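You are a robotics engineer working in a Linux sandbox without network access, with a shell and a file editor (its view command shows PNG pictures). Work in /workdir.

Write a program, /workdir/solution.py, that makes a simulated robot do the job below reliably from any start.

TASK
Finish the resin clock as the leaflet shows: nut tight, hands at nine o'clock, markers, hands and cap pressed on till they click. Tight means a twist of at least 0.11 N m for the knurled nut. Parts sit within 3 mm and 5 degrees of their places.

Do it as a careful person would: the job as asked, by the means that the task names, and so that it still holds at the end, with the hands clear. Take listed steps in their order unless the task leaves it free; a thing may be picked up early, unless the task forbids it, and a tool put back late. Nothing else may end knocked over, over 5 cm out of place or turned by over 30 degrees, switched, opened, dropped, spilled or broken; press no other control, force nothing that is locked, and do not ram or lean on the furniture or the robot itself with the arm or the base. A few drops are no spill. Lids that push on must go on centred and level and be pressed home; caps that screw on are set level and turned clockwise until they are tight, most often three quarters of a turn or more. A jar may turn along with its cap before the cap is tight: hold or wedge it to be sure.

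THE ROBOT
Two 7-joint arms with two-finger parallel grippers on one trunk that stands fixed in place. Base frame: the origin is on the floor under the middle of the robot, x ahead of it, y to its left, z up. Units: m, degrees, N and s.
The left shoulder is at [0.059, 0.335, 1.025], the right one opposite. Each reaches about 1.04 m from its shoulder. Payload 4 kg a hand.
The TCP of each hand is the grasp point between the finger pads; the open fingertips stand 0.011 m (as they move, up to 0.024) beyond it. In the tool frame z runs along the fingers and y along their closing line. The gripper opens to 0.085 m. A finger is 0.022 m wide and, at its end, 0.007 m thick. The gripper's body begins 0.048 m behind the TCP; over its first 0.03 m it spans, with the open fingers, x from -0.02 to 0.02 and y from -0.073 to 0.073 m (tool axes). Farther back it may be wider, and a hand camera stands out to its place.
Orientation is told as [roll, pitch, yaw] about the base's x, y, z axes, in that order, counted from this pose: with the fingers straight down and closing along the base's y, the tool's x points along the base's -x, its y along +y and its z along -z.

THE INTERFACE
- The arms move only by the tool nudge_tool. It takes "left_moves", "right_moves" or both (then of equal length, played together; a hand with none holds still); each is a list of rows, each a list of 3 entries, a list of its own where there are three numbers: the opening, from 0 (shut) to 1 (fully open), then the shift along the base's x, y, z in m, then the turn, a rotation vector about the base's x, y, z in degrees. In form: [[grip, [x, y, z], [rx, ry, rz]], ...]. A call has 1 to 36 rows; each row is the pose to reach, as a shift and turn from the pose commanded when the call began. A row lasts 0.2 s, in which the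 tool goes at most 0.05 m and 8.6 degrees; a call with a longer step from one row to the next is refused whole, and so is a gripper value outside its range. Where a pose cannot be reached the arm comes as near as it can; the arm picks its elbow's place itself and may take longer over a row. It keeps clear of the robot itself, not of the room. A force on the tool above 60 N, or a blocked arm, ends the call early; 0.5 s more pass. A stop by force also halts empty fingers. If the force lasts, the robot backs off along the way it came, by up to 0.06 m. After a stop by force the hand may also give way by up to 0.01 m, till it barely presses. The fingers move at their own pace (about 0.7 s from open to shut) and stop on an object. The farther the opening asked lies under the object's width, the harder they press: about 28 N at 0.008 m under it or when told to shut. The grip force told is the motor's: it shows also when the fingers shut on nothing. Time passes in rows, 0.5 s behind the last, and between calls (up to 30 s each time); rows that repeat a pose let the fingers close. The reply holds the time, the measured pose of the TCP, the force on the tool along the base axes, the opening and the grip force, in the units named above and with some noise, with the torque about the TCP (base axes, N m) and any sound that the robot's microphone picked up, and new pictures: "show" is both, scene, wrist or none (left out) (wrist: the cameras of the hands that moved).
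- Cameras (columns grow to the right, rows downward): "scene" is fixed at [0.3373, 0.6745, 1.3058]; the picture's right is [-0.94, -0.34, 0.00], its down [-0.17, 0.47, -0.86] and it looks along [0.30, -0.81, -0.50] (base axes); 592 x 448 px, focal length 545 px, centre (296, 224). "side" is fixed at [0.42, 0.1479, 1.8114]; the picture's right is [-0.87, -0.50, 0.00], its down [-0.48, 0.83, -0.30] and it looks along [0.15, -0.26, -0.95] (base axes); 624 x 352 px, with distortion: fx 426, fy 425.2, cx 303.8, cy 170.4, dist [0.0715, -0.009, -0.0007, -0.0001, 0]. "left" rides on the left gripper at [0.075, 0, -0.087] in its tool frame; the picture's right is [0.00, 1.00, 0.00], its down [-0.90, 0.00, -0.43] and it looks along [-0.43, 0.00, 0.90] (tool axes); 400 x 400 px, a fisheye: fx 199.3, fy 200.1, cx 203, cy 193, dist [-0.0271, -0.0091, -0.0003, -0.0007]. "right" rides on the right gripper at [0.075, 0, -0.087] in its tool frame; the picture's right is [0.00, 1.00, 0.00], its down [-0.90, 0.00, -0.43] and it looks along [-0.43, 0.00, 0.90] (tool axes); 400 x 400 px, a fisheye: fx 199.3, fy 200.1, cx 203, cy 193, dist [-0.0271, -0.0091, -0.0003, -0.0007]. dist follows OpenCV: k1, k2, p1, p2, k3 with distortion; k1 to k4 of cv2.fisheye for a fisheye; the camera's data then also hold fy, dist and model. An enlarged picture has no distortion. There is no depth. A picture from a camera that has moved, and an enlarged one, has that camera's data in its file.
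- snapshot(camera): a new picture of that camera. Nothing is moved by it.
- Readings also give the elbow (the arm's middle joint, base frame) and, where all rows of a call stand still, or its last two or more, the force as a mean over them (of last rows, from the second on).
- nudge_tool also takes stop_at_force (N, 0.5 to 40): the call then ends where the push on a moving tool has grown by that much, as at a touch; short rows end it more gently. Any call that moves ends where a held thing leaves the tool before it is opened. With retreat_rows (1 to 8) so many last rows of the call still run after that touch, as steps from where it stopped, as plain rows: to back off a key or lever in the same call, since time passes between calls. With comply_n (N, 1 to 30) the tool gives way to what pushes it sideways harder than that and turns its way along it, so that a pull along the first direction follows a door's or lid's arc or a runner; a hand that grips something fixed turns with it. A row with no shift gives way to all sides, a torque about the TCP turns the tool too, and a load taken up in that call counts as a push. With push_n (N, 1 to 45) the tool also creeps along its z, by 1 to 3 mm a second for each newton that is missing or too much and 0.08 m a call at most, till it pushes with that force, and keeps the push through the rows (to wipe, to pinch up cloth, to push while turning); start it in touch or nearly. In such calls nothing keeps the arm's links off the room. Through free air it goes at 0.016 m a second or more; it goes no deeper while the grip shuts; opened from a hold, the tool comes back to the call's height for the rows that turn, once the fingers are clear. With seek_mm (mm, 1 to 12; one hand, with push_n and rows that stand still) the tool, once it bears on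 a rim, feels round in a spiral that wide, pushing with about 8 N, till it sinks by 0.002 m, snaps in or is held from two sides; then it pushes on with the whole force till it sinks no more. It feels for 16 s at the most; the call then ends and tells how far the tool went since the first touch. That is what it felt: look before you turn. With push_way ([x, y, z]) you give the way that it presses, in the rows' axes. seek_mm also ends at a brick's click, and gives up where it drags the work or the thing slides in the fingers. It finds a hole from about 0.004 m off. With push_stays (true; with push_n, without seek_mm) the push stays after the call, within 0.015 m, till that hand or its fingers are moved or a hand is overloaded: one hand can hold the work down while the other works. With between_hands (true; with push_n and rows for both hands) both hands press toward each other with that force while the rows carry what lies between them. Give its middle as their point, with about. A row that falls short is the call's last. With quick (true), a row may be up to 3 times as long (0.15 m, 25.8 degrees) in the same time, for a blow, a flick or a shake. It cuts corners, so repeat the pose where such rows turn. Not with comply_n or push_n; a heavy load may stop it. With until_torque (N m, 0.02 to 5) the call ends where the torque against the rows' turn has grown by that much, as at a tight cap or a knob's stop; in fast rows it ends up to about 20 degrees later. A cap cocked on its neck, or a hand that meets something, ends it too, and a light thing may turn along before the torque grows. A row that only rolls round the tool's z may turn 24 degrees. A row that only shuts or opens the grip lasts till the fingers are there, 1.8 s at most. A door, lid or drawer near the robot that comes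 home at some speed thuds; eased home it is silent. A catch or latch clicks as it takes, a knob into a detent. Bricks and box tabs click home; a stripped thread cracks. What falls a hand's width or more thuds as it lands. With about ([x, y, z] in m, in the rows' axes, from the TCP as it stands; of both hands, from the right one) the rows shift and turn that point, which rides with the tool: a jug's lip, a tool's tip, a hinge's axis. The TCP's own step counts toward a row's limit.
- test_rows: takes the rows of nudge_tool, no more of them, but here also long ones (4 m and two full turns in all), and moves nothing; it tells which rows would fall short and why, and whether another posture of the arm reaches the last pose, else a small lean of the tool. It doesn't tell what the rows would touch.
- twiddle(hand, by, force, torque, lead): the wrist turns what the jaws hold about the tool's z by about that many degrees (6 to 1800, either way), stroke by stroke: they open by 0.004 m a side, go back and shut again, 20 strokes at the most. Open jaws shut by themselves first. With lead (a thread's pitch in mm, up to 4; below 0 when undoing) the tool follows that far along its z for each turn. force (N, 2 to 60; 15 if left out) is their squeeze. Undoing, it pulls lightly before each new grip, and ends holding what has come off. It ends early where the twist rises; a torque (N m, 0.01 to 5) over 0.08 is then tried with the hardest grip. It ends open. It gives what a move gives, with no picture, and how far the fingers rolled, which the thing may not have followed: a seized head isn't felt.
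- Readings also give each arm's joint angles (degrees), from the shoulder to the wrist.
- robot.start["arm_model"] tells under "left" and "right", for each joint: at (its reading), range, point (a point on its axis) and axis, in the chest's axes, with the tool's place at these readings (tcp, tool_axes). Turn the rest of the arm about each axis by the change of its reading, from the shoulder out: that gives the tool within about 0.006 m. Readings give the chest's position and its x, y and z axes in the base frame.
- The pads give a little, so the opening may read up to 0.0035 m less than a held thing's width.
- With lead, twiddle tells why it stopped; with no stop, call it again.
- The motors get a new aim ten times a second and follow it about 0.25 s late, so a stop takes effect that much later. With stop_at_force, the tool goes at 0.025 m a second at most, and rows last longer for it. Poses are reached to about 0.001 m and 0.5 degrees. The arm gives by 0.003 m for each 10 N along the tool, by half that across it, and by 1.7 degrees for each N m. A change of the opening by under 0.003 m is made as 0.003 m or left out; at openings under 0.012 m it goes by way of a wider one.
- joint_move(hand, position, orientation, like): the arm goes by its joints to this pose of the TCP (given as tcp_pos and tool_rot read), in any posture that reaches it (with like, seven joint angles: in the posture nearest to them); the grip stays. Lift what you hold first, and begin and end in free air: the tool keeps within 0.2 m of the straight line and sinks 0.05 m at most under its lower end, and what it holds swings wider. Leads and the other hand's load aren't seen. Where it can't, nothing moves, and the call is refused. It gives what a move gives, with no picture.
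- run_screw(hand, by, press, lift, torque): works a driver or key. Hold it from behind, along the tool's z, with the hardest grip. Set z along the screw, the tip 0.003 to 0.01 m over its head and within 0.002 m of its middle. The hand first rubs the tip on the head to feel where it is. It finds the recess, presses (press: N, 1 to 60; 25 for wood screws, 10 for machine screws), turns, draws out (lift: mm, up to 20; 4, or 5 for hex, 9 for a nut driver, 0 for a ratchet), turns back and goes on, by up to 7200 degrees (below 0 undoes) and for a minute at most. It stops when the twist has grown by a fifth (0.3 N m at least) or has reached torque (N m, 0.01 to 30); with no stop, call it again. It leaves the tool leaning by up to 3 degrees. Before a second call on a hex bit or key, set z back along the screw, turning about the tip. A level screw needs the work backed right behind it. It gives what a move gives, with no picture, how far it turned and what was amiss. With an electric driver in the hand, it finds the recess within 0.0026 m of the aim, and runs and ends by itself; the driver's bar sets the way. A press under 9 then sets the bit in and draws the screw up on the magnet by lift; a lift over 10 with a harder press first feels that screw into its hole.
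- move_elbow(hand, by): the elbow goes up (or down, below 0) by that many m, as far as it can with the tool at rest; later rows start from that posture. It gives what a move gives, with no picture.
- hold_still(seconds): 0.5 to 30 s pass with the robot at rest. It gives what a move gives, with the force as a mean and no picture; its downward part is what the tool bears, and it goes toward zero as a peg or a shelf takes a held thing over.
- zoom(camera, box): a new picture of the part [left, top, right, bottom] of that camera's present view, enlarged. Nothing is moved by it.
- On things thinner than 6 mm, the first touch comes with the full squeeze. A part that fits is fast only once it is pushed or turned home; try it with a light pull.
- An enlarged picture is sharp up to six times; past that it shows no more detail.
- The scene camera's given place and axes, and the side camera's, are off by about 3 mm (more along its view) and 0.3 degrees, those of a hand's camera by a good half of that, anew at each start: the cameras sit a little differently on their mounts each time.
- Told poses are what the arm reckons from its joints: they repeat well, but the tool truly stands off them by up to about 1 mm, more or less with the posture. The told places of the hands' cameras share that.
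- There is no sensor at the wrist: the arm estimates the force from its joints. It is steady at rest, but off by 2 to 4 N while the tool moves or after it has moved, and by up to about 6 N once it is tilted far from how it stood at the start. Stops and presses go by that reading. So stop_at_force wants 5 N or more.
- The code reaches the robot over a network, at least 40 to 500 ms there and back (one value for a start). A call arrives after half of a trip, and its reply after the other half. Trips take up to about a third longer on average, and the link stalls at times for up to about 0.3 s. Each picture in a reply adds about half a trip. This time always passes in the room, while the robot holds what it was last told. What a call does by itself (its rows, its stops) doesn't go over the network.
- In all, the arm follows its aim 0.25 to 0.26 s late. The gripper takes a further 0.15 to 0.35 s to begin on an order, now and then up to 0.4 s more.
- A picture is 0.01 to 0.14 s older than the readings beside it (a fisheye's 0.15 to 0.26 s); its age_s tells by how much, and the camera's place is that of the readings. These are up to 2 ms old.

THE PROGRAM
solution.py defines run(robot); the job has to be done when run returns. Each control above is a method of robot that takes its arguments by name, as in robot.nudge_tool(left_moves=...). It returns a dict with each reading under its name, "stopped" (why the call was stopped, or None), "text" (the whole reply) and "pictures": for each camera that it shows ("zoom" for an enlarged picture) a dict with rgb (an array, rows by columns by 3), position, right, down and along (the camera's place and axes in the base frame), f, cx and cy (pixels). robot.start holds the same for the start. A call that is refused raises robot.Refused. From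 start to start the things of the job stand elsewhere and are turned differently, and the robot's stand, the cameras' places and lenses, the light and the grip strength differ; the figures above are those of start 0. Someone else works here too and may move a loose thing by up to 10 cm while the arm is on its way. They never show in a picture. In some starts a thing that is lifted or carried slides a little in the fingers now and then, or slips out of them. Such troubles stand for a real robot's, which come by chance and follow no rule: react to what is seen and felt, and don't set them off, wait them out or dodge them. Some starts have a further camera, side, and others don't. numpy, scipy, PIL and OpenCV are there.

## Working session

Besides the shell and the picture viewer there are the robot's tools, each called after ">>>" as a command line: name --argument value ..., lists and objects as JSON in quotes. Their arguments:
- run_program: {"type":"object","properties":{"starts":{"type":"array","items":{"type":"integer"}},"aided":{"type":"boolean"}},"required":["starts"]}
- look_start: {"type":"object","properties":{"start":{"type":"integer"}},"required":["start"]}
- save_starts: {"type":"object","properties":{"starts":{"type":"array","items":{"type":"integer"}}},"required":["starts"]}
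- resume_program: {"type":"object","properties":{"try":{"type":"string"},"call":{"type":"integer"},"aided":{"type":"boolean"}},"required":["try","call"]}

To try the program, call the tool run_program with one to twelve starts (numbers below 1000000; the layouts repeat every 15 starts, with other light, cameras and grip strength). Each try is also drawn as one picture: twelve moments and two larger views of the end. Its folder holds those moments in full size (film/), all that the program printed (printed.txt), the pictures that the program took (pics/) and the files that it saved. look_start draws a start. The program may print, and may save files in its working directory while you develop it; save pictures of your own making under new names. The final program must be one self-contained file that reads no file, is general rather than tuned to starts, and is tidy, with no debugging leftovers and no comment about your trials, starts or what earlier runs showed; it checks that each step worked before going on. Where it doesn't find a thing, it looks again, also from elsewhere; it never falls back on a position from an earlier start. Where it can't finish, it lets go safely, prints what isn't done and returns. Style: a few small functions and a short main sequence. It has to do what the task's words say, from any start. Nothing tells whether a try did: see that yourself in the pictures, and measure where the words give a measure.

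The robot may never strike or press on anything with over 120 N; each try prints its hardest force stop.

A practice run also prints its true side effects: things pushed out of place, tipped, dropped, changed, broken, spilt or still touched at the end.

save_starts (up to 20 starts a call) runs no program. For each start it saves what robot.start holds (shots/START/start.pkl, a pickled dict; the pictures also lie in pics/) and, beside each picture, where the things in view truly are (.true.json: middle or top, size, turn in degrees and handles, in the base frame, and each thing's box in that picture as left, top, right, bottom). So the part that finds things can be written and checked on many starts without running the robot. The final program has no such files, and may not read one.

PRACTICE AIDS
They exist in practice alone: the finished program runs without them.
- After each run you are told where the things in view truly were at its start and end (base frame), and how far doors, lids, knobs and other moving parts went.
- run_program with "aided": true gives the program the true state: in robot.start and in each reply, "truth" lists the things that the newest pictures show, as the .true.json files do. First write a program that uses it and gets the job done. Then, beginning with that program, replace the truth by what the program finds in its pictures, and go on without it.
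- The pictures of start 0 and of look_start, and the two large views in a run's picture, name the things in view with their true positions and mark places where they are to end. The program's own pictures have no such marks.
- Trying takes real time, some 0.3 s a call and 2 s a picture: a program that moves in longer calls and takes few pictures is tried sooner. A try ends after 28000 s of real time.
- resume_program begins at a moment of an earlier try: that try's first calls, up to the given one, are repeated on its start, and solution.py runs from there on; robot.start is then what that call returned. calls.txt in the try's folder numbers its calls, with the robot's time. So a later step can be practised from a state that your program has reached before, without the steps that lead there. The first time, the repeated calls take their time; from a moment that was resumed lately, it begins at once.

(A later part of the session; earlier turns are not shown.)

```bash
cd /workdir && cat src/a_base.py src/b_vision.py
```

```text
"""Assembles the resin clock in the order of its leaflet, guided by the hand cameras and by touch."""
from collections import namedtuple
from itertools import chain, product

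import cv2
import numpy as np
from scipy.spatial.transform import Rotation

MM = 1e-3
UP = np.array([0.0, 0.0, 1.0])
BENCH = 0.74                # rough height of the table; the true one follows from the dial
FULL_OPENING = 85 * MM
HALF_PAD = 11 * MM
CAMERA_PLACE = np.array([75.05, 0.0, -87.3]) * MM
CAMERA_AXES = np.array([[0, 1, 0], [-0.9027, 0, -0.4302], [-0.4302, 0, 0.9027]]).T


class Setback(Exception):
    """A step did not work out and may be tried again; the message says why."""


class Unfinished(Exception):
    """The job cannot go on; the message says why."""


# ---------------------------------------------------------------- geometry

def unit(vector):
    return np.asarray(vector, float) / np.linalg.norm(vector)


def turn(axis, degrees):
    return Rotation.from_rotvec(unit(axis) * degrees, degrees=True).as_matrix()


def swing(start, end):
    """The shortest rotation that takes one direction into another."""
    axis = np.cross(start, end)
    return turn(axis, angle(start, end)) if np.linalg.norm(axis) > 1e-9 else np.eye(3)


def angle(a, b):
    return np.degrees(np.arccos(np.clip(unit(a) @ unit(b), -1, 1)))


def bearing(vector):
    return np.degrees(np.arctan2(vector[1], vector[0]))


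def heading(degrees):
    return np.array([np.cos(np.radians(degrees)), np.sin(np.radians(degrees)), 0.0])


def wrap(degrees):
    return (degrees + 180) % 360 - 180


def at_height(point, height):
    return np.array([point[0], point[1], height])


def distance(a, b):
    """Distance on the level."""
    return np.linalg.norm((np.asarray(a) - b)[..., :2], axis=-1)


def attitude(facing, lean):
    """Tool axes with the camera on the side `facing` and the fingers leaning towards that side."""
    return turn(UP, facing) @ turn([0, 1, 0], -lean) @ np.diag([1.0, -1.0, -1.0])


def tip_length(opening):
    """How far the fingertips stand beyond the TCP."""
    return np.interp(opening / MM, [20, 35, 50, 70, 85], [24, 22.9, 20.73, 16.1, 10.88]) * MM


def project(view, points):
    local = (points - view['position']) @ np.array([view['right'], view['down'], view['along']]).T
    flat = local[..., :2] / local[..., 2:]
    if view.get('model') == 'fisheye':
        radius = np.linalg.norm(flat, axis=-1, keepdims=True) + 1e-9
        theta = np.arctan(radius)
        flat = flat / radius * theta * np.polyval([*view['dist'][::-1], 1], theta ** 2)
    return flat * [view['f'], view.get('fy', view['f'])] + [view['cx'], view['cy']]


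# ---------------------------------------------------------------- one arm

class Arm:
    """Moves one arm to absolute poses and takes pictures with its camera."""

    def __init__(self, robot, name):
        self.robot, self.name, self.reading = robot, name, robot.start
        self.side = 1 if name == 'left' else -1
        model = robot.start['arm_model'][name]
        joints = np.array(model['point'])
        self.shoulder = robot.start['chest position'] + joints[1] @ robot.start['chest axes']
        self.span = np.linalg.norm(joints[3] - joints[1]) + np.linalg.norm(joints[5] - joints[3])
        self.hand_length = np.linalg.norm(joints[5] - model['tcp'])
        self.roll_sense = np.sign(np.dot(model['axis'][6], model['tool_axes'][2]))
        self.lens = robot.start['pictures'][name]
        self.opening = FULL_OPENING
        self.cruise = BENCH + 0.2       # lowest height of the TCP on its way between places
        self.mount_error = np.zeros(3)
        self.camera_offsets = []
        self.load = None                # the held part, in tool axes
        self.clicked = False

    @property
    def pos(self):
        return np.array(self.reading[self.name + '_tcp_pos'])

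    @property
    def rot(self):
        told = Rotation.from_euler('xyz', self.reading[self.name + '_tool_rot'], degrees=True)
        return told.as_matrix() @ np.diag([-1.0, 1.0, -1.0])

    @property
    def width(self):
        return self.reading[self.name + '_grip_width']

    @property
    def held(self):
        return self.load.moved(self.pos, self.rot)

    @held.setter
    def held(self, part):
        self.load = part.moved(-self.pos @ self.rot, self.rot.T)

    def outward(self, point):
        return bearing(point - self.shoulder)

    def twist(self, pos, rot):
        """Bearing of the camera's side, counted so that the wrist never passes its stop."""
        facing = bearing(swing(rot[:, 2], -UP) @ rot[:, 0])
        return self.outward(pos) + wrap(facing - self.outward(pos))

    def reaches(self, pos, rot):
        wrist = pos - self.hand_length * rot[:, 2]
        return (np.linalg.norm(wrist - self.shoulder) < self.span - 12 * MM
                and abs(self.twist(pos, rot) - self.outward(pos)) < 140)

    def least_lean(self, point, start):
        """The smallest outward lean, from `start` on, with which the TCP gets to the point."""
        return next((lean for lean in range(start, 50) if self.reaches(point, attitude(self.outward(point), lean))), 50)

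    def call(self, control, **arguments):
        reply = control(**arguments)
        self.clicked |= any(line.startswith('heard') and ('snap' in line or 'click' in line)
                            for line in reply['text'].splitlines())
        if self.name + '_tcp_pos' in reply:
            self.reading = reply
        return reply

    def play(self, rows, **options):
        """Sends rows of (shift, turn); returns why they were stopped, or None."""
        grip = float(np.clip(self.opening / FULL_OPENING, 0, 1))
        moves = [[grip, [float(v) for v in shift], [float(v) for v in spin]] for shift, spin in rows]
        return self.call(self.robot.nudge_tool, **{self.name + '_moves': moves}, **options)['stopped']

    def glide(self, pos, rot, step, **options):
        """Goes in a straight line to the pose; returns why it was stopped, or None."""
        pos0, rot0 = self.pos, self.rot
        twist0, twist1 = self.twist(pos0, rot0), self.twist(pos, rot)
        turning = angle(rot0[:, 2], rot[:, 2]) * 1.2 + abs(twist1 - twist0)
        count = int(max(np.linalg.norm(pos - pos0) / step, turning / 7.5)) + 1
        path = [(pos0 + s * (pos - pos0),
                 swing(-UP, rot0[:, 2] * (1 - s) + rot[:, 2] * s) @ attitude(twist0 + s * (twist1 - twist0), 0))
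                for s in np.arange(1, count + 1) / count]
        for first in range(0, count, 22):
            rows = [(p - pos0, Rotation.from_matrix(r @ rot0.T).as_rotvec(degrees=True))
                    for p, r in path[first:first + 22]]
            stopped = self.play(rows + rows[-1:] * 2, **options)
            if stopped:
                return stopped
            pos0, rot0 = path[first:first + 22][-1]
        return None

    def move(self, pos, rot=None):
        stopped = self.glide(pos, self.rot if rot is None else rot, 40 * MM)
        if stopped:
            raise Setback(stopped)

    def rise(self):
        if self.pos[2] < self.cruise - 4 * MM:
            self.move(at_height(self.pos, self.cruise))

    def travel(self, pos, rot):
        """Goes to the pose over the top of everything on the bench."""
        self.rise()
        self.move(at_height(pos, max(pos[2], self.cruise)), rot)
        if pos[2] < self.cruise:
            self.move(pos, rot)

    def park(self):
        rest = self.shoulder + [0.39, 0.085 * self.side, 0.025]
        if np.linalg.norm(self.pos - rest) > 20 * MM:
            self.travel(rest, attitude(0, 0))

    def feel(self, pos, force=7):
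        """Goes slowly towards the place until it touches something."""
        self.glide(pos, self.rot, 2.5 * MM, stop_at_force=force)

    def downward(self, force):
        """The way to push: the arm yields outwards under load, so a firm push is aimed a little inwards."""
        return unit(-UP - heading(self.outward(self.pos)) * (0.3 if force > 10 else 0))

    def push(self, force):
        self.play([(np.zeros(3), np.zeros(3))] * 4, push_n=force, push_way=self.downward(force).tolist())

    def grip(self, opening):
        self.opening = opening
        self.play([(np.zeros(3), np.zeros(3))])

    def release(self):
        self.load = None
        self.grip(max(self.width + 8 * MM, 14 * MM))

    def unwind(self):
        """Rolls the last joint to the middle of its range."""
        roll = -self.roll_sense * self.reading[self.name + '_joint angles'][6]
        self.play([(np.zeros(3), self.rot[:, 2] * roll * min(s, 1)) for s in np.arange(1, 12) / 9])

    def look(self, point, radius):
        """An enlarged picture of the surroundings of a point, with the camera's corrected place."""
        axes = self.rot @ CAMERA_AXES
        eye = self.pos + self.rot @ CAMERA_PLACE
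        camera = dict(self.lens, position=eye, right=axes[:, 0], down=axes[:, 1], along=axes[:, 2])
        half = max(24, np.arctan(radius / np.linalg.norm(point - eye)) * camera['f'])
        size = np.array(camera['rgb'].shape[1::-1])
        middle = np.clip(project(camera, point), half, size - half)
        box = np.clip([middle - half, middle + half], 0, size).round().astype(int)
        view = dict(self.call(self.robot.zoom, camera=self.name, box=box.ravel().tolist())['pictures']['zoom'])
        axes = np.array([view['right'], view['down'], view['along']]).T
        rot = Rotation.from_matrix(axes @ CAMERA_AXES.T).as_matrix()
        self.camera_offsets.append(self.pos + rot @ CAMERA_PLACE - view['position'])
        told = view['position'] + np.median(self.camera_offsets, axis=0)
        view.update(position=told + rot @ self.mount_error, tcp=told - rot @ CAMERA_PLACE, rot=rot)
        return view

    def perch(self, eye):
        """Brings the camera to `eye`, looking about straight down."""
        tried = (attitude(self.outward(eye), lean) for lean in range(16, 50, 4))
        rot = next((rot for rot in tried if self.reaches(eye - rot @ CAMERA_PLACE, rot)), attitude(self.outward(eye), 50))
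        self.travel(eye - rot @ CAMERA_PLACE, rot)

    def look_from(self, offset, point, radius):
        self.perch(point + offset)
        return self.look(point, radius)

# ---------------------------------------------------------------- shapes of the kit, in mm

# cylinders: (radius, bottom, top, rounding); rims: (x, y, z, radius, facing); blade: half of a flat outline;
# dome: how much of the cylinder's top is domed
Shape = namedtuple('Shape', 'cylinders rims blade colour dome', defaults=((), (), None, 0))
HOLES = {hour: (*(108 * heading(-30 * hour))[:2], 0, 3 if hour % 3 else 4, 1) for hour in range(1, 13)}
SHAPES = {
    'brass marker': Shape([(10, 0, 12, 2), (4, -8, 0, 0)], colour='brass'),
    'white marker': Shape([(7, 0, 11, 2), (2.8, -7.7, 0, 0)], colour='white'),
    'centre disc': Shape([(21, 0, 5, 0.5)], [(0, 0, 5, 4.5, 1)], colour='white'),
    'washer': Shape([(12.5, 0, 2, 0.3)], [(0, 0, 2, 4.7, 1)]),
    'nut': Shape([(10.2, 0, 8, 0.5)], [(0, 0, 8, 4.5, 1), (0, 0, 0, 4.5, -1)], colour='brass'),
    'hour hand': Shape([(9, 0, 7, 0.5)], [(0, 0, 7, 2.9, 1)], [(-21.5, 7), (0, 7), (53, 5.5), (65.5, 0)], 'red'),
    'minute hand': Shape([(9, 0, 7, 0.5)], [(0, 0, 7, 2, 1)], [(-21, 5), (0, 5), (83, 4.2), (95.5, 0)], 'red'),
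    'cap': Shape([(7, 0, 11, 0.3)], [(0, 0, 0, 1.7, -1)], colour='brass', dome=3),
    'dial': Shape([], [(0, 0, 0, 130, 1), *HOLES.values()]),
    'board': Shape([], [], [(-165, 400), (165, 400), (165, 0)]),
    'rack': Shape([], [], [(-95, 12), (95, 12), (95, 0)]),
}
SHAFT = [(4, 0, 13.5, 0), (2.7, 15.5, 23, 0.8), (1.8, 23, 30.5, 0.6), (1.2, 30.5, 35.5, 0.6)]
BLADE_THICKNESS = 2.5


def arc(radius, start, end):
    count = int(np.clip((end - start) * radius, 2, 120))
    turns = start + (np.arange(count) + 0.5) * (end - start) / count
    return np.c_[np.cos(turns), np.sin(turns), 0 * turns]


def outline(shape, pos, rot, eye):
    """Points on the edges that are seen from `eye`, and their outward normals across the line of sight."""
    eye = rot.T @ (eye - pos) / MM
    azimuth, away = np.arctan2(eye[1], eye[0]), np.hypot(eye[0], eye[1])
    points, normals = [], []

    def add(line, tangent, outside, rounding=0):
        normal = np.cross(tangent, eye - line)
        normal *= np.sign(np.sum(normal * outside, 1, keepdims=True)) / np.linalg.norm(normal, axis=1, keepdims=True)
        points.append(line + rounding * normal)
        normals.append(normal)

    cylinders = [(radius, bottom, top - shape.dome, rounding) for radius, bottom, top, rounding in shape.cylinders]
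    for radius, bottom, top, rounding in cylinders:
        if shape.dome:
            ball = (radius ** 2 + shape.dome ** 2) / (2 * shape.dome)
            ring = arc(ball, 0, 2 * np.pi) @ swing(UP, unit(eye)).T
            ring = ring[ring[:, 2] > 1 - shape.dome / ball]
            add(ring * ball + UP * (top + shape.dome - ball), np.cross(eye, ring), ring)
        graze = np.arccos(min(1, radius / away))
        for level, blunt, facing in ((top, rounding, 1), (bottom, 0, -1)):
            far_side = (eye[2] - level) * facing > 0
            ring = arc(radius, *azimuth + np.array([graze, 2 * np.pi - graze] if far_side else [-graze, graze]))
            add(ring * (radius - blunt) + UP * (level - facing * blunt), np.cross(UP, ring), ring + facing * UP, blunt)
        count = round((top - rounding - bottom) * away / np.linalg.norm(eye))
        for flank in (azimuth + graze, azimuth - graze) if count else ():
            out = heading(np.degrees(flank))
            add(radius * out + np.outer(bottom + (np.arange(count) + 0.5) * (top - rounding - bottom) / count, UP), UP, out)
    for *middle, radius, facing in shape.rims:
        if (eye[2] - middle[2]) * facing > 0.2 * away:
            ring = arc(radius, 0, 2 * np.pi)
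            add(middle + ring * radius, np.cross(UP, ring), ring)
    corners = np.array([(x, y, 0) for x, y in shape.blade] + [(x, -y, 0) for x, y in shape.blade[-2::-1]])
    for start, end in zip(corners, np.roll(corners, -1, 0)):
        out = np.cross(UP, end - start)
        line = np.linspace(start, end, int(np.linalg.norm(end - start) / 2) + 2)[1:-1]
        add(line + UP * BLADE_THICKNESS * (bool(shape.cylinders) and out @ (eye - start) < 0), end - start, out)

    points, normals = np.vstack(points), np.vstack(normals)
    sight = (eye - points) / np.linalg.norm(eye - points, axis=1, keepdims=True)
    rays = (points + 0.2 * normals)[:, None] + sight[:, None] * np.arange(0.4, 30, 0.7)[:, None]
    spread, level = np.hypot(rays[..., 0], rays[..., 1]), rays[..., 2]
    seen = np.ones(len(points), bool)
    for radius, bottom, top, rounding in cylinders:
        seen &= ~((spread < radius - 0.3 * rounding) & (level > bottom) & (level < top - 0.5 * rounding)).any(1)
    return pos + points[seen] @ rot.T * MM, normals[seen] @ rot.T


# ---------------------------------------------------------------- matching shapes to pictures

def sample(image, pixels, border=cv2.BORDER_REPLICATE):
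    return cv2.remap(image, pixels.astype(np.float32), None, cv2.INTER_LINEAR, borderMode=border)


def tones(view):
    """Log brightness, warmth and greenness; their steps do not depend on the exposure."""
    if 'tones' not in view:
        red, green, blue = cv2.split(np.log(cv2.GaussianBlur(view['rgb'].astype(np.float32), (0, 0), 1) + 20))
        view['tones'] = np.dstack([(red + green + blue) / 3, 1.5 * (red - blue), 1.5 * green - 0.75 * (red + blue)])
    return view['tones']


def edge_maps(view, blur):
    """How clearly an edge runs through each pixel, for eight directions."""
    if ('edges', blur) not in view:
        smooth = cv2.GaussianBlur(tones(view), (0, 0), blur)
        across, down = np.gradient(smooth, axis=(1, 0))
        slopes = np.array([np.linalg.norm(across * np.cos(a) + down * np.sin(a), axis=2) * blur
                           for a in np.arange(8, dtype=np.float32) * np.pi / 8])
        sharp = np.maximum(slopes - np.roll(slopes, 4, 0), 0)
        view['edges', blur] = np.pad(sharp / (sharp + 0.025), ((0, 0), (1, 1), (1, 1)))
    return view['edges', blur]


def search(shape, views, pos, rot, span, step, frame=np.eye(3)):
    """Slides the shape over a grid along the frame's x and y; returns the best edge support (0 to 1) and its place."""
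    ticks = np.arange(-round(span / step), round(span / step) + 1) * step
    shifts = np.stack(np.meshgrid(ticks, ticks, [0.0]), -1).reshape(-1, 3) @ frame.T
    support = np.zeros(len(shifts))
    for view in views:
        points, normals = outline(shape, pos, rot, view['position'])
        towards = project(view, points + normals * step) - project(view, points)
        maps = edge_maps(view, max(1, round(0.5 * np.median(np.linalg.norm(towards, axis=1)))))
        direction = np.round(np.arctan2(towards[:, 1], towards[:, 0]) * 8 / np.pi).astype(int) % 8
        for batch in np.array_split(np.arange(len(shifts)), len(shifts) * len(points) // 20000 + 1):
            pixels = project(view, points + shifts[batch, None]) + 1.5
            pixels = np.clip(pixels, 0, np.array(maps.shape[:0:-1]) - 1).astype(int)
            support[batch] += maps[direction, pixels[..., 1], pixels[..., 0]].mean(1) / len(views)
    return support.max(), pos + shifts[support.argmax()]


def edge_offsets(view, points, normals, reach):
    """Distance along each normal to the clearest edge within reach, and a weight for it."""
    steps = np.linspace(-reach, reach, 41)
    pixels = project(view, points[:, None] + normals[:, None] * steps[:, None])
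    profile = sample(tones(view), pixels)
    pitch = np.linalg.norm(pixels[:, -1] - pixels[:, 0], axis=1, keepdims=True) / 40
    slope, steps = np.linalg.norm(profile[:, 2:] - profile[:, :-2], axis=2) / (2 * pitch), steps[1:-1]
    best = (slope * np.exp(-(steps / reach) ** 2)).argmax(1)[:, None]
    peak = np.take_along_axis(slope, best, 1)
    mass = np.maximum(slope - 0.6 * peak, 0) * (abs(np.arange(39) - best) * pitch < 3)
    inside = ((pixels[:, 20] > 2) & (pixels[:, 20] < np.array(view['rgb'].shape[1::-1]) - 3)).all(1)
    return mass @ steps / (mass.sum(1) + 1e-9), inside * peak[:, 0] ** 2 / (peak[:, 0] ** 2 + 0.02 ** 2)


def solve(slopes, offsets, weights, reach, stiffness, drift):
    """Least squares that disregards stray edges and is drawn back to the first guess."""
    change = np.zeros(slopes.shape[1])
    for _ in range(4):
        weighted = slopes.T * weights / (1 + ((offsets - slopes @ change) / (0.25 * reach)) ** 2)
        change = np.linalg.solve(weighted @ slopes + stiffness, weighted @ offsets - stiffness @ drift)
    return change


def refine(shape, views, pos, rot, leeway, reaches=(1.5, 1, 1, 0.7, 0.7), frame=np.eye(3)):
    """Fits the pose to the edges. Leeway: mm along and degrees about the frame's axes. Returns (match, pos, rot)."""
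    root = np.kron(np.eye(2), frame) * 0.3 * MM / np.r_[np.array(leeway[:3]) * MM, np.radians(leeway[3:])]
    stiffness = root @ root.T
    drift = np.zeros(6)
    for reach in np.array(reaches) * MM:
        place, axes, rows = pos + drift[:3], Rotation.from_rotvec(drift[3:]).as_matrix() @ rot, []
        for view in views:
            points, normals = outline(shape, place, axes, view['position'])
            rows.append(np.c_[(normals, np.cross(points - place, normals), *edge_offsets(view, points, normals, reach))])
        slopes, offsets, weights = np.split(np.vstack(rows), [6, 7], 1)
        change = solve(slopes, offsets[:, 0], weights[:, 0], reach, stiffness, drift)
        drift += change
    match = np.mean(weights[:, 0] * np.exp(-((offsets[:, 0] - slopes @ change) / (0.35 * MM)) ** 2))
    return match, pos + drift[:3], Rotation.from_rotvec(drift[3:]).as_matrix() @ rot


def finger_outline(view, opening):
    """Edges of the two pads as this hand's camera sees them: points and normals."""
    lines = []
    for side in (1, -1):
        y, tip = side * opening / 2 / MM, tip_length(opening) / MM
        lines += [([x, y, tip], [1, 0, 0]) for x in np.arange(-7.5, 6.5)]
        lines += [([-11.55, y, tip - back], [0, 0, 1]) for back in np.arange(4, 12)]
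        lines += [([9.95, y + side * out, tip - 1.7], [0, 1, 0]) for out in np.arange(0.7, 6, 0.35)]
    points, tangents = np.array(lines).transpose(1, 0, 2) @ view['rot'].T
    points = view['tcp'] + points * MM
    normals = np.cross(tangents, view['position'] - points)
    return points, normals / np.linalg.norm(normals, axis=1, keepdims=True)


def mount_error(pictures):
    """The camera's offset on its mount, from (view, opening) pairs that show the fingertips."""
    error = np.zeros(3)
    for reach in np.array([5, 4, 3, 1.5, 0.7, 0.5]) * MM:
        rows = []
        for view, opening in pictures:
            view = dict(view, position=view['position'] + view['rot'] @ error, tones=tones(view))
            points, normals = finger_outline(view, opening)
            rows.append(np.c_[(-normals @ view['rot'], *edge_offsets(view, points, normals, reach))])
        slopes, offsets, weights = np.split(np.vstack(rows), [3, 4], 1)
        error += solve(slopes, offsets[:, 0], weights[:, 0], reach, np.eye(3) * 1e-3, error)
    return error
```

```bash
cd /workdir && cat src/c_find.py src/d_bench.py
```

```text
# ---------------------------------------------------------------- finding things in pictures

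TABLE, STAND, RACK, DIAL = -12 * MM, 8 * MM, 12 * MM, 22 * MM   # levels above the board
DIAL_RADIUS = 130 * MM
LEAST_MATCH, LEAST_IDENTITY = 0.25, 0.5


class Part:
    """A loose part: its kind, the middle of its seating face and its axes."""

    def __init__(self, kind, pos, rot, match=0.0):
        self.kind, self.pos, self.rot, self.match = kind, pos, rot, match
        self.shape = SHAPES[kind]
        self.radius, _, self.height = np.array(self.shape.cylinders[0][:3]) * MM

    @property
    def axis(self):
        return self.rot[:, 2]

    @property
    def middle(self):
        return self.pos + self.axis * self.height / 2

    @property
    def upright(self):
        return self.axis[2] > 0.9

    def moved(self, shift, rot):
        return Part(self.kind, shift + rot @ self.pos, rot @ self.rot, self.match)

    def flipped(self):
        return Part(self.kind, self.pos + self.axis * self.height, self.rot * [1, -1, -1])

    def skin(self):
        """Points on its surface."""
        rings = [arc(r, 0, 2 * np.pi)[::2] * r + UP * z for r, bottom, top, _ in self.shape.cylinders
                 for z in (bottom, (bottom + top) / 2, top)]
        for side in (1, -1) if self.shape.blade else ():
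            lengths, widths = np.array(self.shape.blade).T
            along = np.arange(lengths[0], lengths[-1], 2)
            rings.append(np.c_[along, side * np.interp(along, lengths, widths), 0 * along + BLADE_THICKNESS])
        return self.pos + np.vstack(rings) @ self.rot.T * MM


def level_grid(middle, span, step):
    ticks = np.arange(-span, span, step)
    return middle + np.stack(np.meshgrid(ticks, ticks, [0.0], indexing='ij'), -1)[:, :, 0]


def from_above(view, grid):
    """The picture's tones laid flat on the grid, and where the picture covers it."""
    pixels = project(view, grid)
    covered = ((pixels > 1) & (pixels < np.array(view['rgb'].shape[1::-1]) - 2)).all(-1)
    return sample(tones(view), pixels), covered & ((grid - view['position']) @ view['along'] > 0)


def sea_middle(views):
    """The middle of the dial's blue paint, taken from the first picture that shows it."""
    grid = level_grid(np.array([0.7, 0, BENCH - TABLE + DIAL]), 0.6, 4 * MM)
    for view in views:
        flat, covered = from_above(view, grid)
        flat -= np.median(flat[covered], 0)
        sea = covered & (flat[..., 1] < -0.9)
        cover = cv2.blur(sea.astype(np.float32), (45, 45))
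        if cover.max() > 0.3:
            densest = grid[np.unravel_index(cover.argmax(), cover.shape)]
            return grid[sea & (np.linalg.norm(grid - densest, axis=2) < 0.16)].mean(0)
    return None


def fit_dial(views, sea):
    """The dial's middle and axes, with x towards twelve, which lies in the sea."""
    rim = Shape([], SHAPES['dial'].rims[:1])
    found = [search(rim, views, sea + UP * rise, np.eye(3), 80 * MM, 4 * MM) for rise in np.arange(-40, 41, 8) * MM]
    pos = max(found, key=lambda hit: hit[0])[1]
    pos = refine(rim, views, pos, np.eye(3), (9, 9, 9, 0.01, 0.01, 0.01), (5, 4, 3, 2))[1]
    grid = level_grid(pos, 0.13, 2 * MM)
    face = np.linalg.norm(grid - pos, axis=2) < 0.125
    blue = sum(from_above(view, grid)[0][face, 1] < -0.3 for view in views)
    turns = [turn(UP, bearing(blue @ (grid[face] - pos)) + extra) for extra in np.arange(-40, 40, 0.6)]
    holes = Shape([], list(HOLES.values()))
    rot = max(turns, key=lambda axes: search(holes, views, pos, axes, 2 * MM, 1 * MM)[0])
    return refine(SHAPES['dial'], views, pos, rot, (9, 9, 9, 0.01, 0.01, 2), (2, 1.5, 1))


def find_racks(views, grid, on_board):
    """Poses of the long black bars on the board."""
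    votes, seen = np.zeros(grid.shape[:2]), np.zeros(grid.shape[:2])
    for view in views:
        flat, covered = from_above(view, grid)
        covered &= on_board & (distance(grid, view['position']) < 0.17)
        if covered.any():
            wood = np.percentile(flat[covered], 70, axis=0)
            votes += covered & (flat[..., 0] < wood[0] - 0.4) & (flat[..., 1] < wood[1] - 0.4) & (flat[..., 1] > -0.5)
            seen += covered
    dark = cv2.morphologyEx((votes > 0.5 * seen).astype(np.uint8), cv2.MORPH_CLOSE, np.ones((5, 5)))
    count, labels = cv2.connectedComponents(dark)
    racks = []
    for points in (grid[labels == label] for label in range(1, count)):
        spread, axes = np.linalg.eigh(np.cov(points.T)) if len(points) > 400 else (np.zeros(3), None)
        if spread[2] > 0.04 ** 2 > 16 * spread[1]:
            rot = turn(UP, bearing(axes[:, 2]))
            pos = search(SHAPES['rack'], views, points.mean(0), rot, 20 * MM, 1 * MM)[1]
            racks.append(refine(SHAPES['rack'], views, pos, rot, (3, 3, 0.1, 0.01, 0.01, 3), (3, 2, 1.5, 1))[1:])
    return racks


def blobs(view, middle, span):
    """Small patches that are whiter, more golden or redder than their surroundings: (strength, colour, place)."""
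    grid = level_grid(middle, span + 40 * MM, MM)
    flat, covered = from_above(view, grid)
    bright, warm, green = cv2.split(cv2.medianBlur(flat, 5))
    inside = (abs(grid - middle).max(2) < span) & (cv2.erode(covered.astype(np.uint8), np.ones((15, 15))) > 0)
    found = []
    for colour, tone, length in (('white', bright - 0.35 * warm - 0.2 * green, 55), ('brass', 0.6 * (warm + green), 35),
                                 ('red', -0.6 * green, 0)):
        ground = np.full_like(tone, -9 if length else 0.1)
        for direction in range(0, 180, 10) if length else ():
            ends = np.round(length // 2 * (1 + np.outer([1, -1], heading(direction)[:2]))).astype(int)
            line = cv2.line(np.zeros((length, length), np.uint8), *map(tuple, ends), 1)
            line |= line[::-1, ::-1]
            ground = np.maximum(ground, cv2.morphologyEx(tone, cv2.MORPH_OPEN, line))
        strength = cv2.GaussianBlur(cv2.medianBlur(np.maximum(tone - ground, 0), 5), (0, 0), 4)
        peaks = (strength == cv2.dilate(strength, np.ones((15, 15)))) & (strength > 0.03) & inside
        found += [(level, colour, place) for level, place in zip(strength[peaks], grid[peaks])]
    return found


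def resting_poses(kind):
    """The ways in which a part can rest: (axes, height of its seating face above the ground)."""
    radius, _, height, _ = SHAPES[kind].cylinders[0]
    poses = [(np.eye(3), -SHAPES[kind].cylinders[-1][1] * MM)]
    if 'marker' in kind or kind == 'cap':
        poses.append((turn([1, 0, 0], 180), height * MM))
    if 'marker' in kind or kind in ('nut', 'cap'):
        ways = range(-90, 90 if kind == 'nut' else 270, 15)
        poses += [(turn(UP, way) @ turn([0, 1, 0], 90), radius * MM) for way in ways]
    return poses


def guesses(kind, place, levels):
    """Poses to try for a part whose middle is near `place`; levels are the grounds there, by name."""
    poses = [(rot, level + rise * (name != 'rack' or rot[2, 2] < 0.9))
             for rot, rise in resting_poses(kind) for name, level in levels.items()]
    if 'marker' in kind and 'dial' in levels:
        poses += [(np.eye(3), levels['dial'] + rise) for rise in (0, 4 * MM)]
    elif kind in ('centre disc', 'washer') and 'board' in levels:
        poses.append((np.eye(3), levels['board'] + STAND))
    half = SHAPES[kind].cylinders[0][2] / 2 * MM
    return [(np.r_[(place - rot[:, 2] * half)[:2], height], rot) for rot, height in poses]


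def hand_guesses(kind, views, place, levels):
    """Poses to try for a clock hand, from the red patch at `place`."""
    grid = level_grid(place, 0.11, MM)
    red = np.mean([from_above(view, grid)[0][..., 2] < -0.25 for view in views], 0) > 0.4
    labels = cv2.connectedComponents(red.astype(np.uint8))[1]
    if not red.any():
        return []
    points = grid[labels == labels[red][np.linalg.norm(grid[red] - place, axis=1).argmin()]]
    along = bearing(np.linalg.eigh(np.cov(points.T) + 1e-9 * np.eye(3))[1][:, 2]) if len(points) > 50 else 0
    shift = (SHAPES[kind].blade[0][0] + SHAPES[kind].blade[-1][0]) * 0.4 * MM
    return [(np.r_[(points.mean(0) - heading(way) * shift)[:2], level + rise], turn(UP, way))
            for way in (along, along + 180) for level in levels.values() for rise in (0, STAND)]


def has_colour(part, views):
    """Whether the part's middle shows the colour of its kind."""
    ring = part.middle + arc(4, 0, 2 * np.pi) * part.radius * 0.7
    warmth = np.median([sample(tones(view), project(view, ring[None]))[0, :, 1] for view in views])
    return {'white': warmth < 0.8, 'brass': warmth > 0.6}.get(part.shape.colour, True)


def identify(views, place, kinds, levels):
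    """The part of one of these kinds that explains every one of the pictures best, or None."""
    fits = []
    for kind in kinds:
        shape = SHAPES[kind]
        tried = hand_guesses(kind, views, place, levels) if shape.blade else guesses(kind, place, levels)
        found = [(*search(shape, views, pos, rot, (9 + shape.cylinders[0][0] / 3) * MM, MM), rot) for pos, rot in tried]
        for support, pos, rot in sorted(found, key=lambda hit: -hit[0])[:4]:
            spin = 8 if shape.blade or abs(rot[2, 2]) < 0.5 else 0.01
            pos, rot = refine(shape, views, pos, rot, (3, 3, 0.7, 1, 1, spin))[1:]
            matches = [refine(shape, [view], pos, rot, (0.3, 0.3) + (0.01,) * 4, (0.8, 0.7))[0] for view in views]
            fits.append(Part(kind, pos, rot, np.prod([support, *matches]) ** (1 / (1 + len(views)))))
    return max((part for part in fits if part.match > LEAST_IDENTITY and has_colour(part, views)),
               key=lambda part: part.match, default=None)


def relocate(part, views, span, leeway, frame=np.eye(3)):
    """The part as these pictures show it, near its expected pose; None if it is not there."""
    spins = np.arange(-24, 25, 1.5) if part.shape.blade else [0]
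    found = [(*search(part.shape, views, part.pos, rot, span, 0.7 * MM, frame), rot)
             for rot in (turn(part.axis, spin) @ part.rot for spin in spins)]
    match, pos, rot = refine(part.shape, views, *max(found, key=lambda hit: hit[0])[1:], leeway, frame=frame)
    found = Part(part.kind, pos, rot, match)
    return found if match > LEAST_MATCH and has_colour(found, views) else None

# ---------------------------------------------------------------- what is known about the bench

KIT = {'brass marker': 4, 'white marker': 8, 'centre disc': 1, 'washer': 1, 'nut': 1,
       'hour hand': 1, 'minute hand': 1, 'cap': 1}
LOOKALIKES = {'white': ('white marker', 'centre disc', 'washer'), 'brass': ('brass marker', 'washer', 'nut', 'cap'),
              'red': ('hour hand', 'minute hand')}
TILES = [(x, side * y) for side in (1, -1)
         for x, y in ((-0.14, 0.1), (0.05, 0.1), (0.05, 0.28), (-0.14, 0.28), (-0.14, 0.46), (0.05, 0.46))]


class Bench:
    """The two arms, the fixtures, and the parts that are loose or fitted."""

    def __init__(self, robot):
        self.robot = robot
        self.arms = [Arm(robot, 'left'), Arm(robot, 'right')]
        self.dial, self.axes = np.zeros(3), np.eye(3)
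        self.board, self.racks, self.stands = None, [], []
        self.loose, self.fitted = [], []
        self.last_seen = None       # where to begin the search for a lost part

    def other(self, arm):
        return self.arms[arm is self.arms[0]]

    def use(self, arm):
        self.other(arm).park()
        return arm

    def arm_for(self, place):
        return self.use(min(self.arms, key=lambda arm: distance(place, arm.shoulder)))

    def on_dial(self, x, y, z=0.0):
        return self.dial + self.axes @ [x, y, z]

    def hole(self, hour):
        return self.on_dial(*np.array(HOLES[hour][:3]) * MM)

    def over_dial(self, part):
        return distance(part.middle, self.dial) < DIAL_RADIUS

    def grounds(self, points, margin=0.0):
        """For each kind of ground: its height, and which of the points lie over it."""
        def over(bar, shape):
            return (abs((points - bar[0]) @ bar[1])[..., :2] < np.array(shape.blade[1]) * MM + margin).all(-1)

        board = self.dial[2] - DIAL
        return {'table': (board + TABLE, distance(points, self.dial) >= 0),
                'board': (board, over(self.board, SHAPES['board'])),
                'rack': (board + RACK, sum(over(rack, SHAPES['rack']) for rack in self.racks) > 0),
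                'dial': (board + DIAL, distance(points, self.dial) < DIAL_RADIUS + margin)}

    def height(self, points):
        return np.max([np.broadcast_to(over, points.shape[:-1]) * level for level, over in self.grounds(points).values()], 0)

    def levels(self, place):
        """The grounds on which a part near this place may rest."""
        heights = self.height(place + np.vstack([np.zeros(3), arc(2, 0, 2 * np.pi) * 14 * MM]))
        return {name: level for name, (level, _) in self.grounds(place).items() if level in heights}

    def obstacles(self, place, floor, without=None):
        """Points on everything around the place that stands higher than `floor`."""
        ground = np.vstack([level_grid(place, span, step).reshape(-1, 3) for span, step in ((0.05, 2 * MM), (0.2, 12 * MM))])
        ground[:, 2] = self.height(ground)
        shaft = self.dial + np.outer(np.arange(0, 36, 3) * MM, UP)
        back = self.board[0] + self.board[1][:, 0] * SHAPES['board'].blade[1][0] * MM
        leaflet = [back + self.board[1] @ [0.45 * (z - TABLE), y, z]
                   for z in np.arange(0.05, 0.3, 0.02) for y in np.arange(-0.5, 0.5, 0.02)]
        parts = [part.skin() for part in self.loose + self.fitted + self.stands if part is not without]
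        points = np.vstack([ground, shaft, leaflet, *parts])
        return points[(points[:, 2] > floor + MM) & (distance(points, place) < 0.2)]

    def count(self, kind):
        return sum(part.kind == kind for part in self.fitted)

    def missing(self):
        return [kind for kind in KIT if self.count(kind) + sum(part.kind == kind for part in self.loose) < KIT[kind]]

    def explains(self, place):
        return distance(place, self.dial) < 10 * MM or any(
            min(distance(part.skin(), place).min() + 2 * MM, distance(part.middle, place) - part.radius) < 4 * MM
            or part.shape.blade and distance(part.skin(), place).min() < 10 * MM for part in self.loose + self.fitted)


def rough_dial(bench):
    """A first fix on the dial, from the opening pictures or else from new ones."""
    arm = bench.use(bench.arms[1])
    looks = (arm.look_from([-0.1, 0, 0.4], np.array([0.7, y, BENCH]), 0.3) for y in (-0.1, 0.2, -0.4))
    sea = sea_middle(chain(bench.robot.start['pictures'].values(), looks))
    if sea is None:
        raise Setback('the dial was not found')
    bench.dial, bench.axes = fit_dial([arm.look_from([-0.08, 0, 0.33], sea, 0.2)], sea)[1:]


def calibrate(arm, dial):
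    """Finds the camera's true place on the hand from the fingertips, seen against the dial."""
    arm.perch(dial + [-0.02, 0.03 * arm.side, 0.19])
    pictures = []
    for opening, sides in ((85 * MM, (-1, 1)), (50 * MM, (-1, 1)), (16 * MM, (0,))):
        arm.grip(opening)
        arm.call(arm.robot.hold_still, seconds=0.5)
        pictures += [(arm.look(arm.pos + arm.rot @ [0, side * opening / 2, 12 * MM], 22 * MM), arm.width) for side in sides]
    arm.mount_error = mount_error(pictures)
    arm.grip(FULL_OPENING)


def tile_views(bench, tiles, radius):
    for x, y in tiles:
        middle = bench.on_dial(x, y, -14 * MM)
        arm = bench.use(bench.arms[int(y < 0)])
        arm.opening = FULL_OPENING
        yield dict(arm.look_from([-0.02, 0, 0.314], middle, radius + 5 * MM), middle=middle, radius=radius)


def survey(bench):
    """Finds the dial, the board, the racks and all parts."""
    for arm in bench.arms:
        arm.unwind()
        arm.park()
    rough_dial(bench)
    views = []
    for arm in bench.arms[::-1]:
        bench.use(arm).cruise = bench.dial[2] + 80 * MM
        calibrate(arm, bench.dial)
        views += [arm.look_from(offset, bench.dial, 0.15) for offset in ([-0.04, 0, 0.3], [-0.05, 0.14 * arm.side, 0.28])]
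    bench.dial, bench.axes = fit_dial(views, sea_middle(views))[1:]
    spots = [(arm, bench.on_dial(-0.04, 0.04 * arm.side)) for arm in bench.arms]
    bench.dial[2] = np.mean([press(bench.use(arm), spot, 0) for arm, spot in spots])

    views = list(tile_views(bench, TILES, 0.11))
    pos = search(SHAPES['board'], views, bench.dial - UP * DIAL, bench.axes, 60 * MM, 3 * MM)[1]
    bench.board = refine(SHAPES['board'], views, pos, bench.axes, (5, 5, 0.01, 0.01, 0.01, 2), (4, 3, 2, 1.5))[1:]
    grid = level_grid(bench.board[0] + UP * RACK, 0.45, 2 * MM)
    grounds = bench.grounds(grid, -8 * MM)
    bench.racks = find_racks(views, grid, grounds['board'][1] & (distance(grid, bench.dial) > 0.145))
    take_stock(bench, views, 0.11, False)


def follow_dial(bench):
    """Finds the dial again by its rim and its markers, in case it has been shifted."""
    arm = bench.arm_for(bench.dial)
    arm.opening = FULL_OPENING
    views = [arm.look_from([-0.04, 0, 0.3], bench.dial, 0.16)]
    shape = Shape([], [SHAPES['dial'].rims[0], *((x, y, 9, 7 if hour % 3 else 10, 1) for hour, (x, y, *_) in HOLES.items())])
    found = [(*search(shape, views, bench.dial, rot, 10 * MM, MM), rot)
             for rot in (turn(UP, spin) @ bench.axes for spin in np.arange(-14, 14.1, 0.5))]
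    pos, rot = refine(shape, views, *max(found, key=lambda hit: hit[0])[1:], (3, 3, 0.01, 0.01, 0.01, 2))[1:]
    change = rot @ bench.axes.T
    bench.fitted = [part.moved(pos - change @ bench.dial, change) for part in bench.fitted]
    bench.dial, bench.axes = pos, rot


def inspect(bench, place, red):
    """Looks at a place from two sides and notes the part that lies there; only the hands are red."""
    arm = bench.arm_for(place)
    arm.opening = 14 * MM
    place = at_height(place, bench.height(place) + 8 * MM)
    eyes = [at_height(place + bench.axes[:, 1] * side * 0.12, bench.dial[2] + 0.19) for side in (1, -1)]
    eyes.sort(key=lambda eye: distance(eye, arm.pos))
    views = [arm.look_from(eye - place, place, 0.09 if red else 0.036) for eye in eyes]
    kinds = [kind for kind in KIT if bench.count(kind) < KIT[kind] and red == (kind in LOOKALIKES['red'])]
    part = identify(views, place, kinds, bench.levels(place))
    if part and not bench.explains(part.middle):
        bench.loose.append(part)


def take_stock(bench, views, least_strength, dial_too):
    """Inspects the patches in the pictures that may be missing parts, until none is missing."""
    for view in views:
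        found = blobs(view, view['middle'], view['radius'])
        seen = []
        for strength, colour, place in sorted(found, key=lambda blob: -blob[0])[:14]:
            sight = place - view['position']
            place = place + sight * (bench.height(place) + 8 * MM - place[2]) / sight[2]
            if (strength > least_strength and set(LOOKALIKES[colour]) & set(bench.missing()) and not bench.explains(place)
                    and (dial_too or distance(place, bench.dial) > 0.135)
                    and all(distance(place, old) > 10 * MM or colour != hue for old, hue in seen)):
                seen.append((place, colour))
                inspect(bench, place, colour == 'red')
        if not bench.missing():
            return


def look_around(bench):
    """Checks the parts near the place where one was last handled, and searches there for missing ones."""
    if bench.last_seen is not None:
        nearby = [part for part in bench.loose if distance(part.middle, bench.last_seen) < 0.11]
        bench.loose = [part for part in bench.loose if part not in nearby]
        for part in nearby:
            inspect(bench, part.middle, part.shape.colour == 'red')
        if bench.missing():
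            tile = (bench.last_seen - bench.dial) @ bench.axes
            take_stock(bench, tile_views(bench, [tile[:2]], 0.14), 0.09, True)


def find(bench, kind):
    """The loose parts of this kind; looks again, ever more widely, if there is none."""
    for radius, least_strength, stagger in ((0.11, 0.11, 0), (0.15, 0.06, 0.04)):
        if not any(part.kind == kind for part in bench.loose):
            start = bench.dial if bench.last_seen is None else bench.last_seen
            tiles = sorted(np.array(TILES) * [1, 1 + 4 * stagger] + [stagger / 2, 0],
                           key=lambda tile: distance(bench.on_dial(*tile), start))
            take_stock(bench, tile_views(bench, tiles, radius), least_strength, True)
    parts = [part for part in bench.loose if part.kind == kind]
    if not parts:
        raise Unfinished('no %s was found' % kind)
    return parts
```

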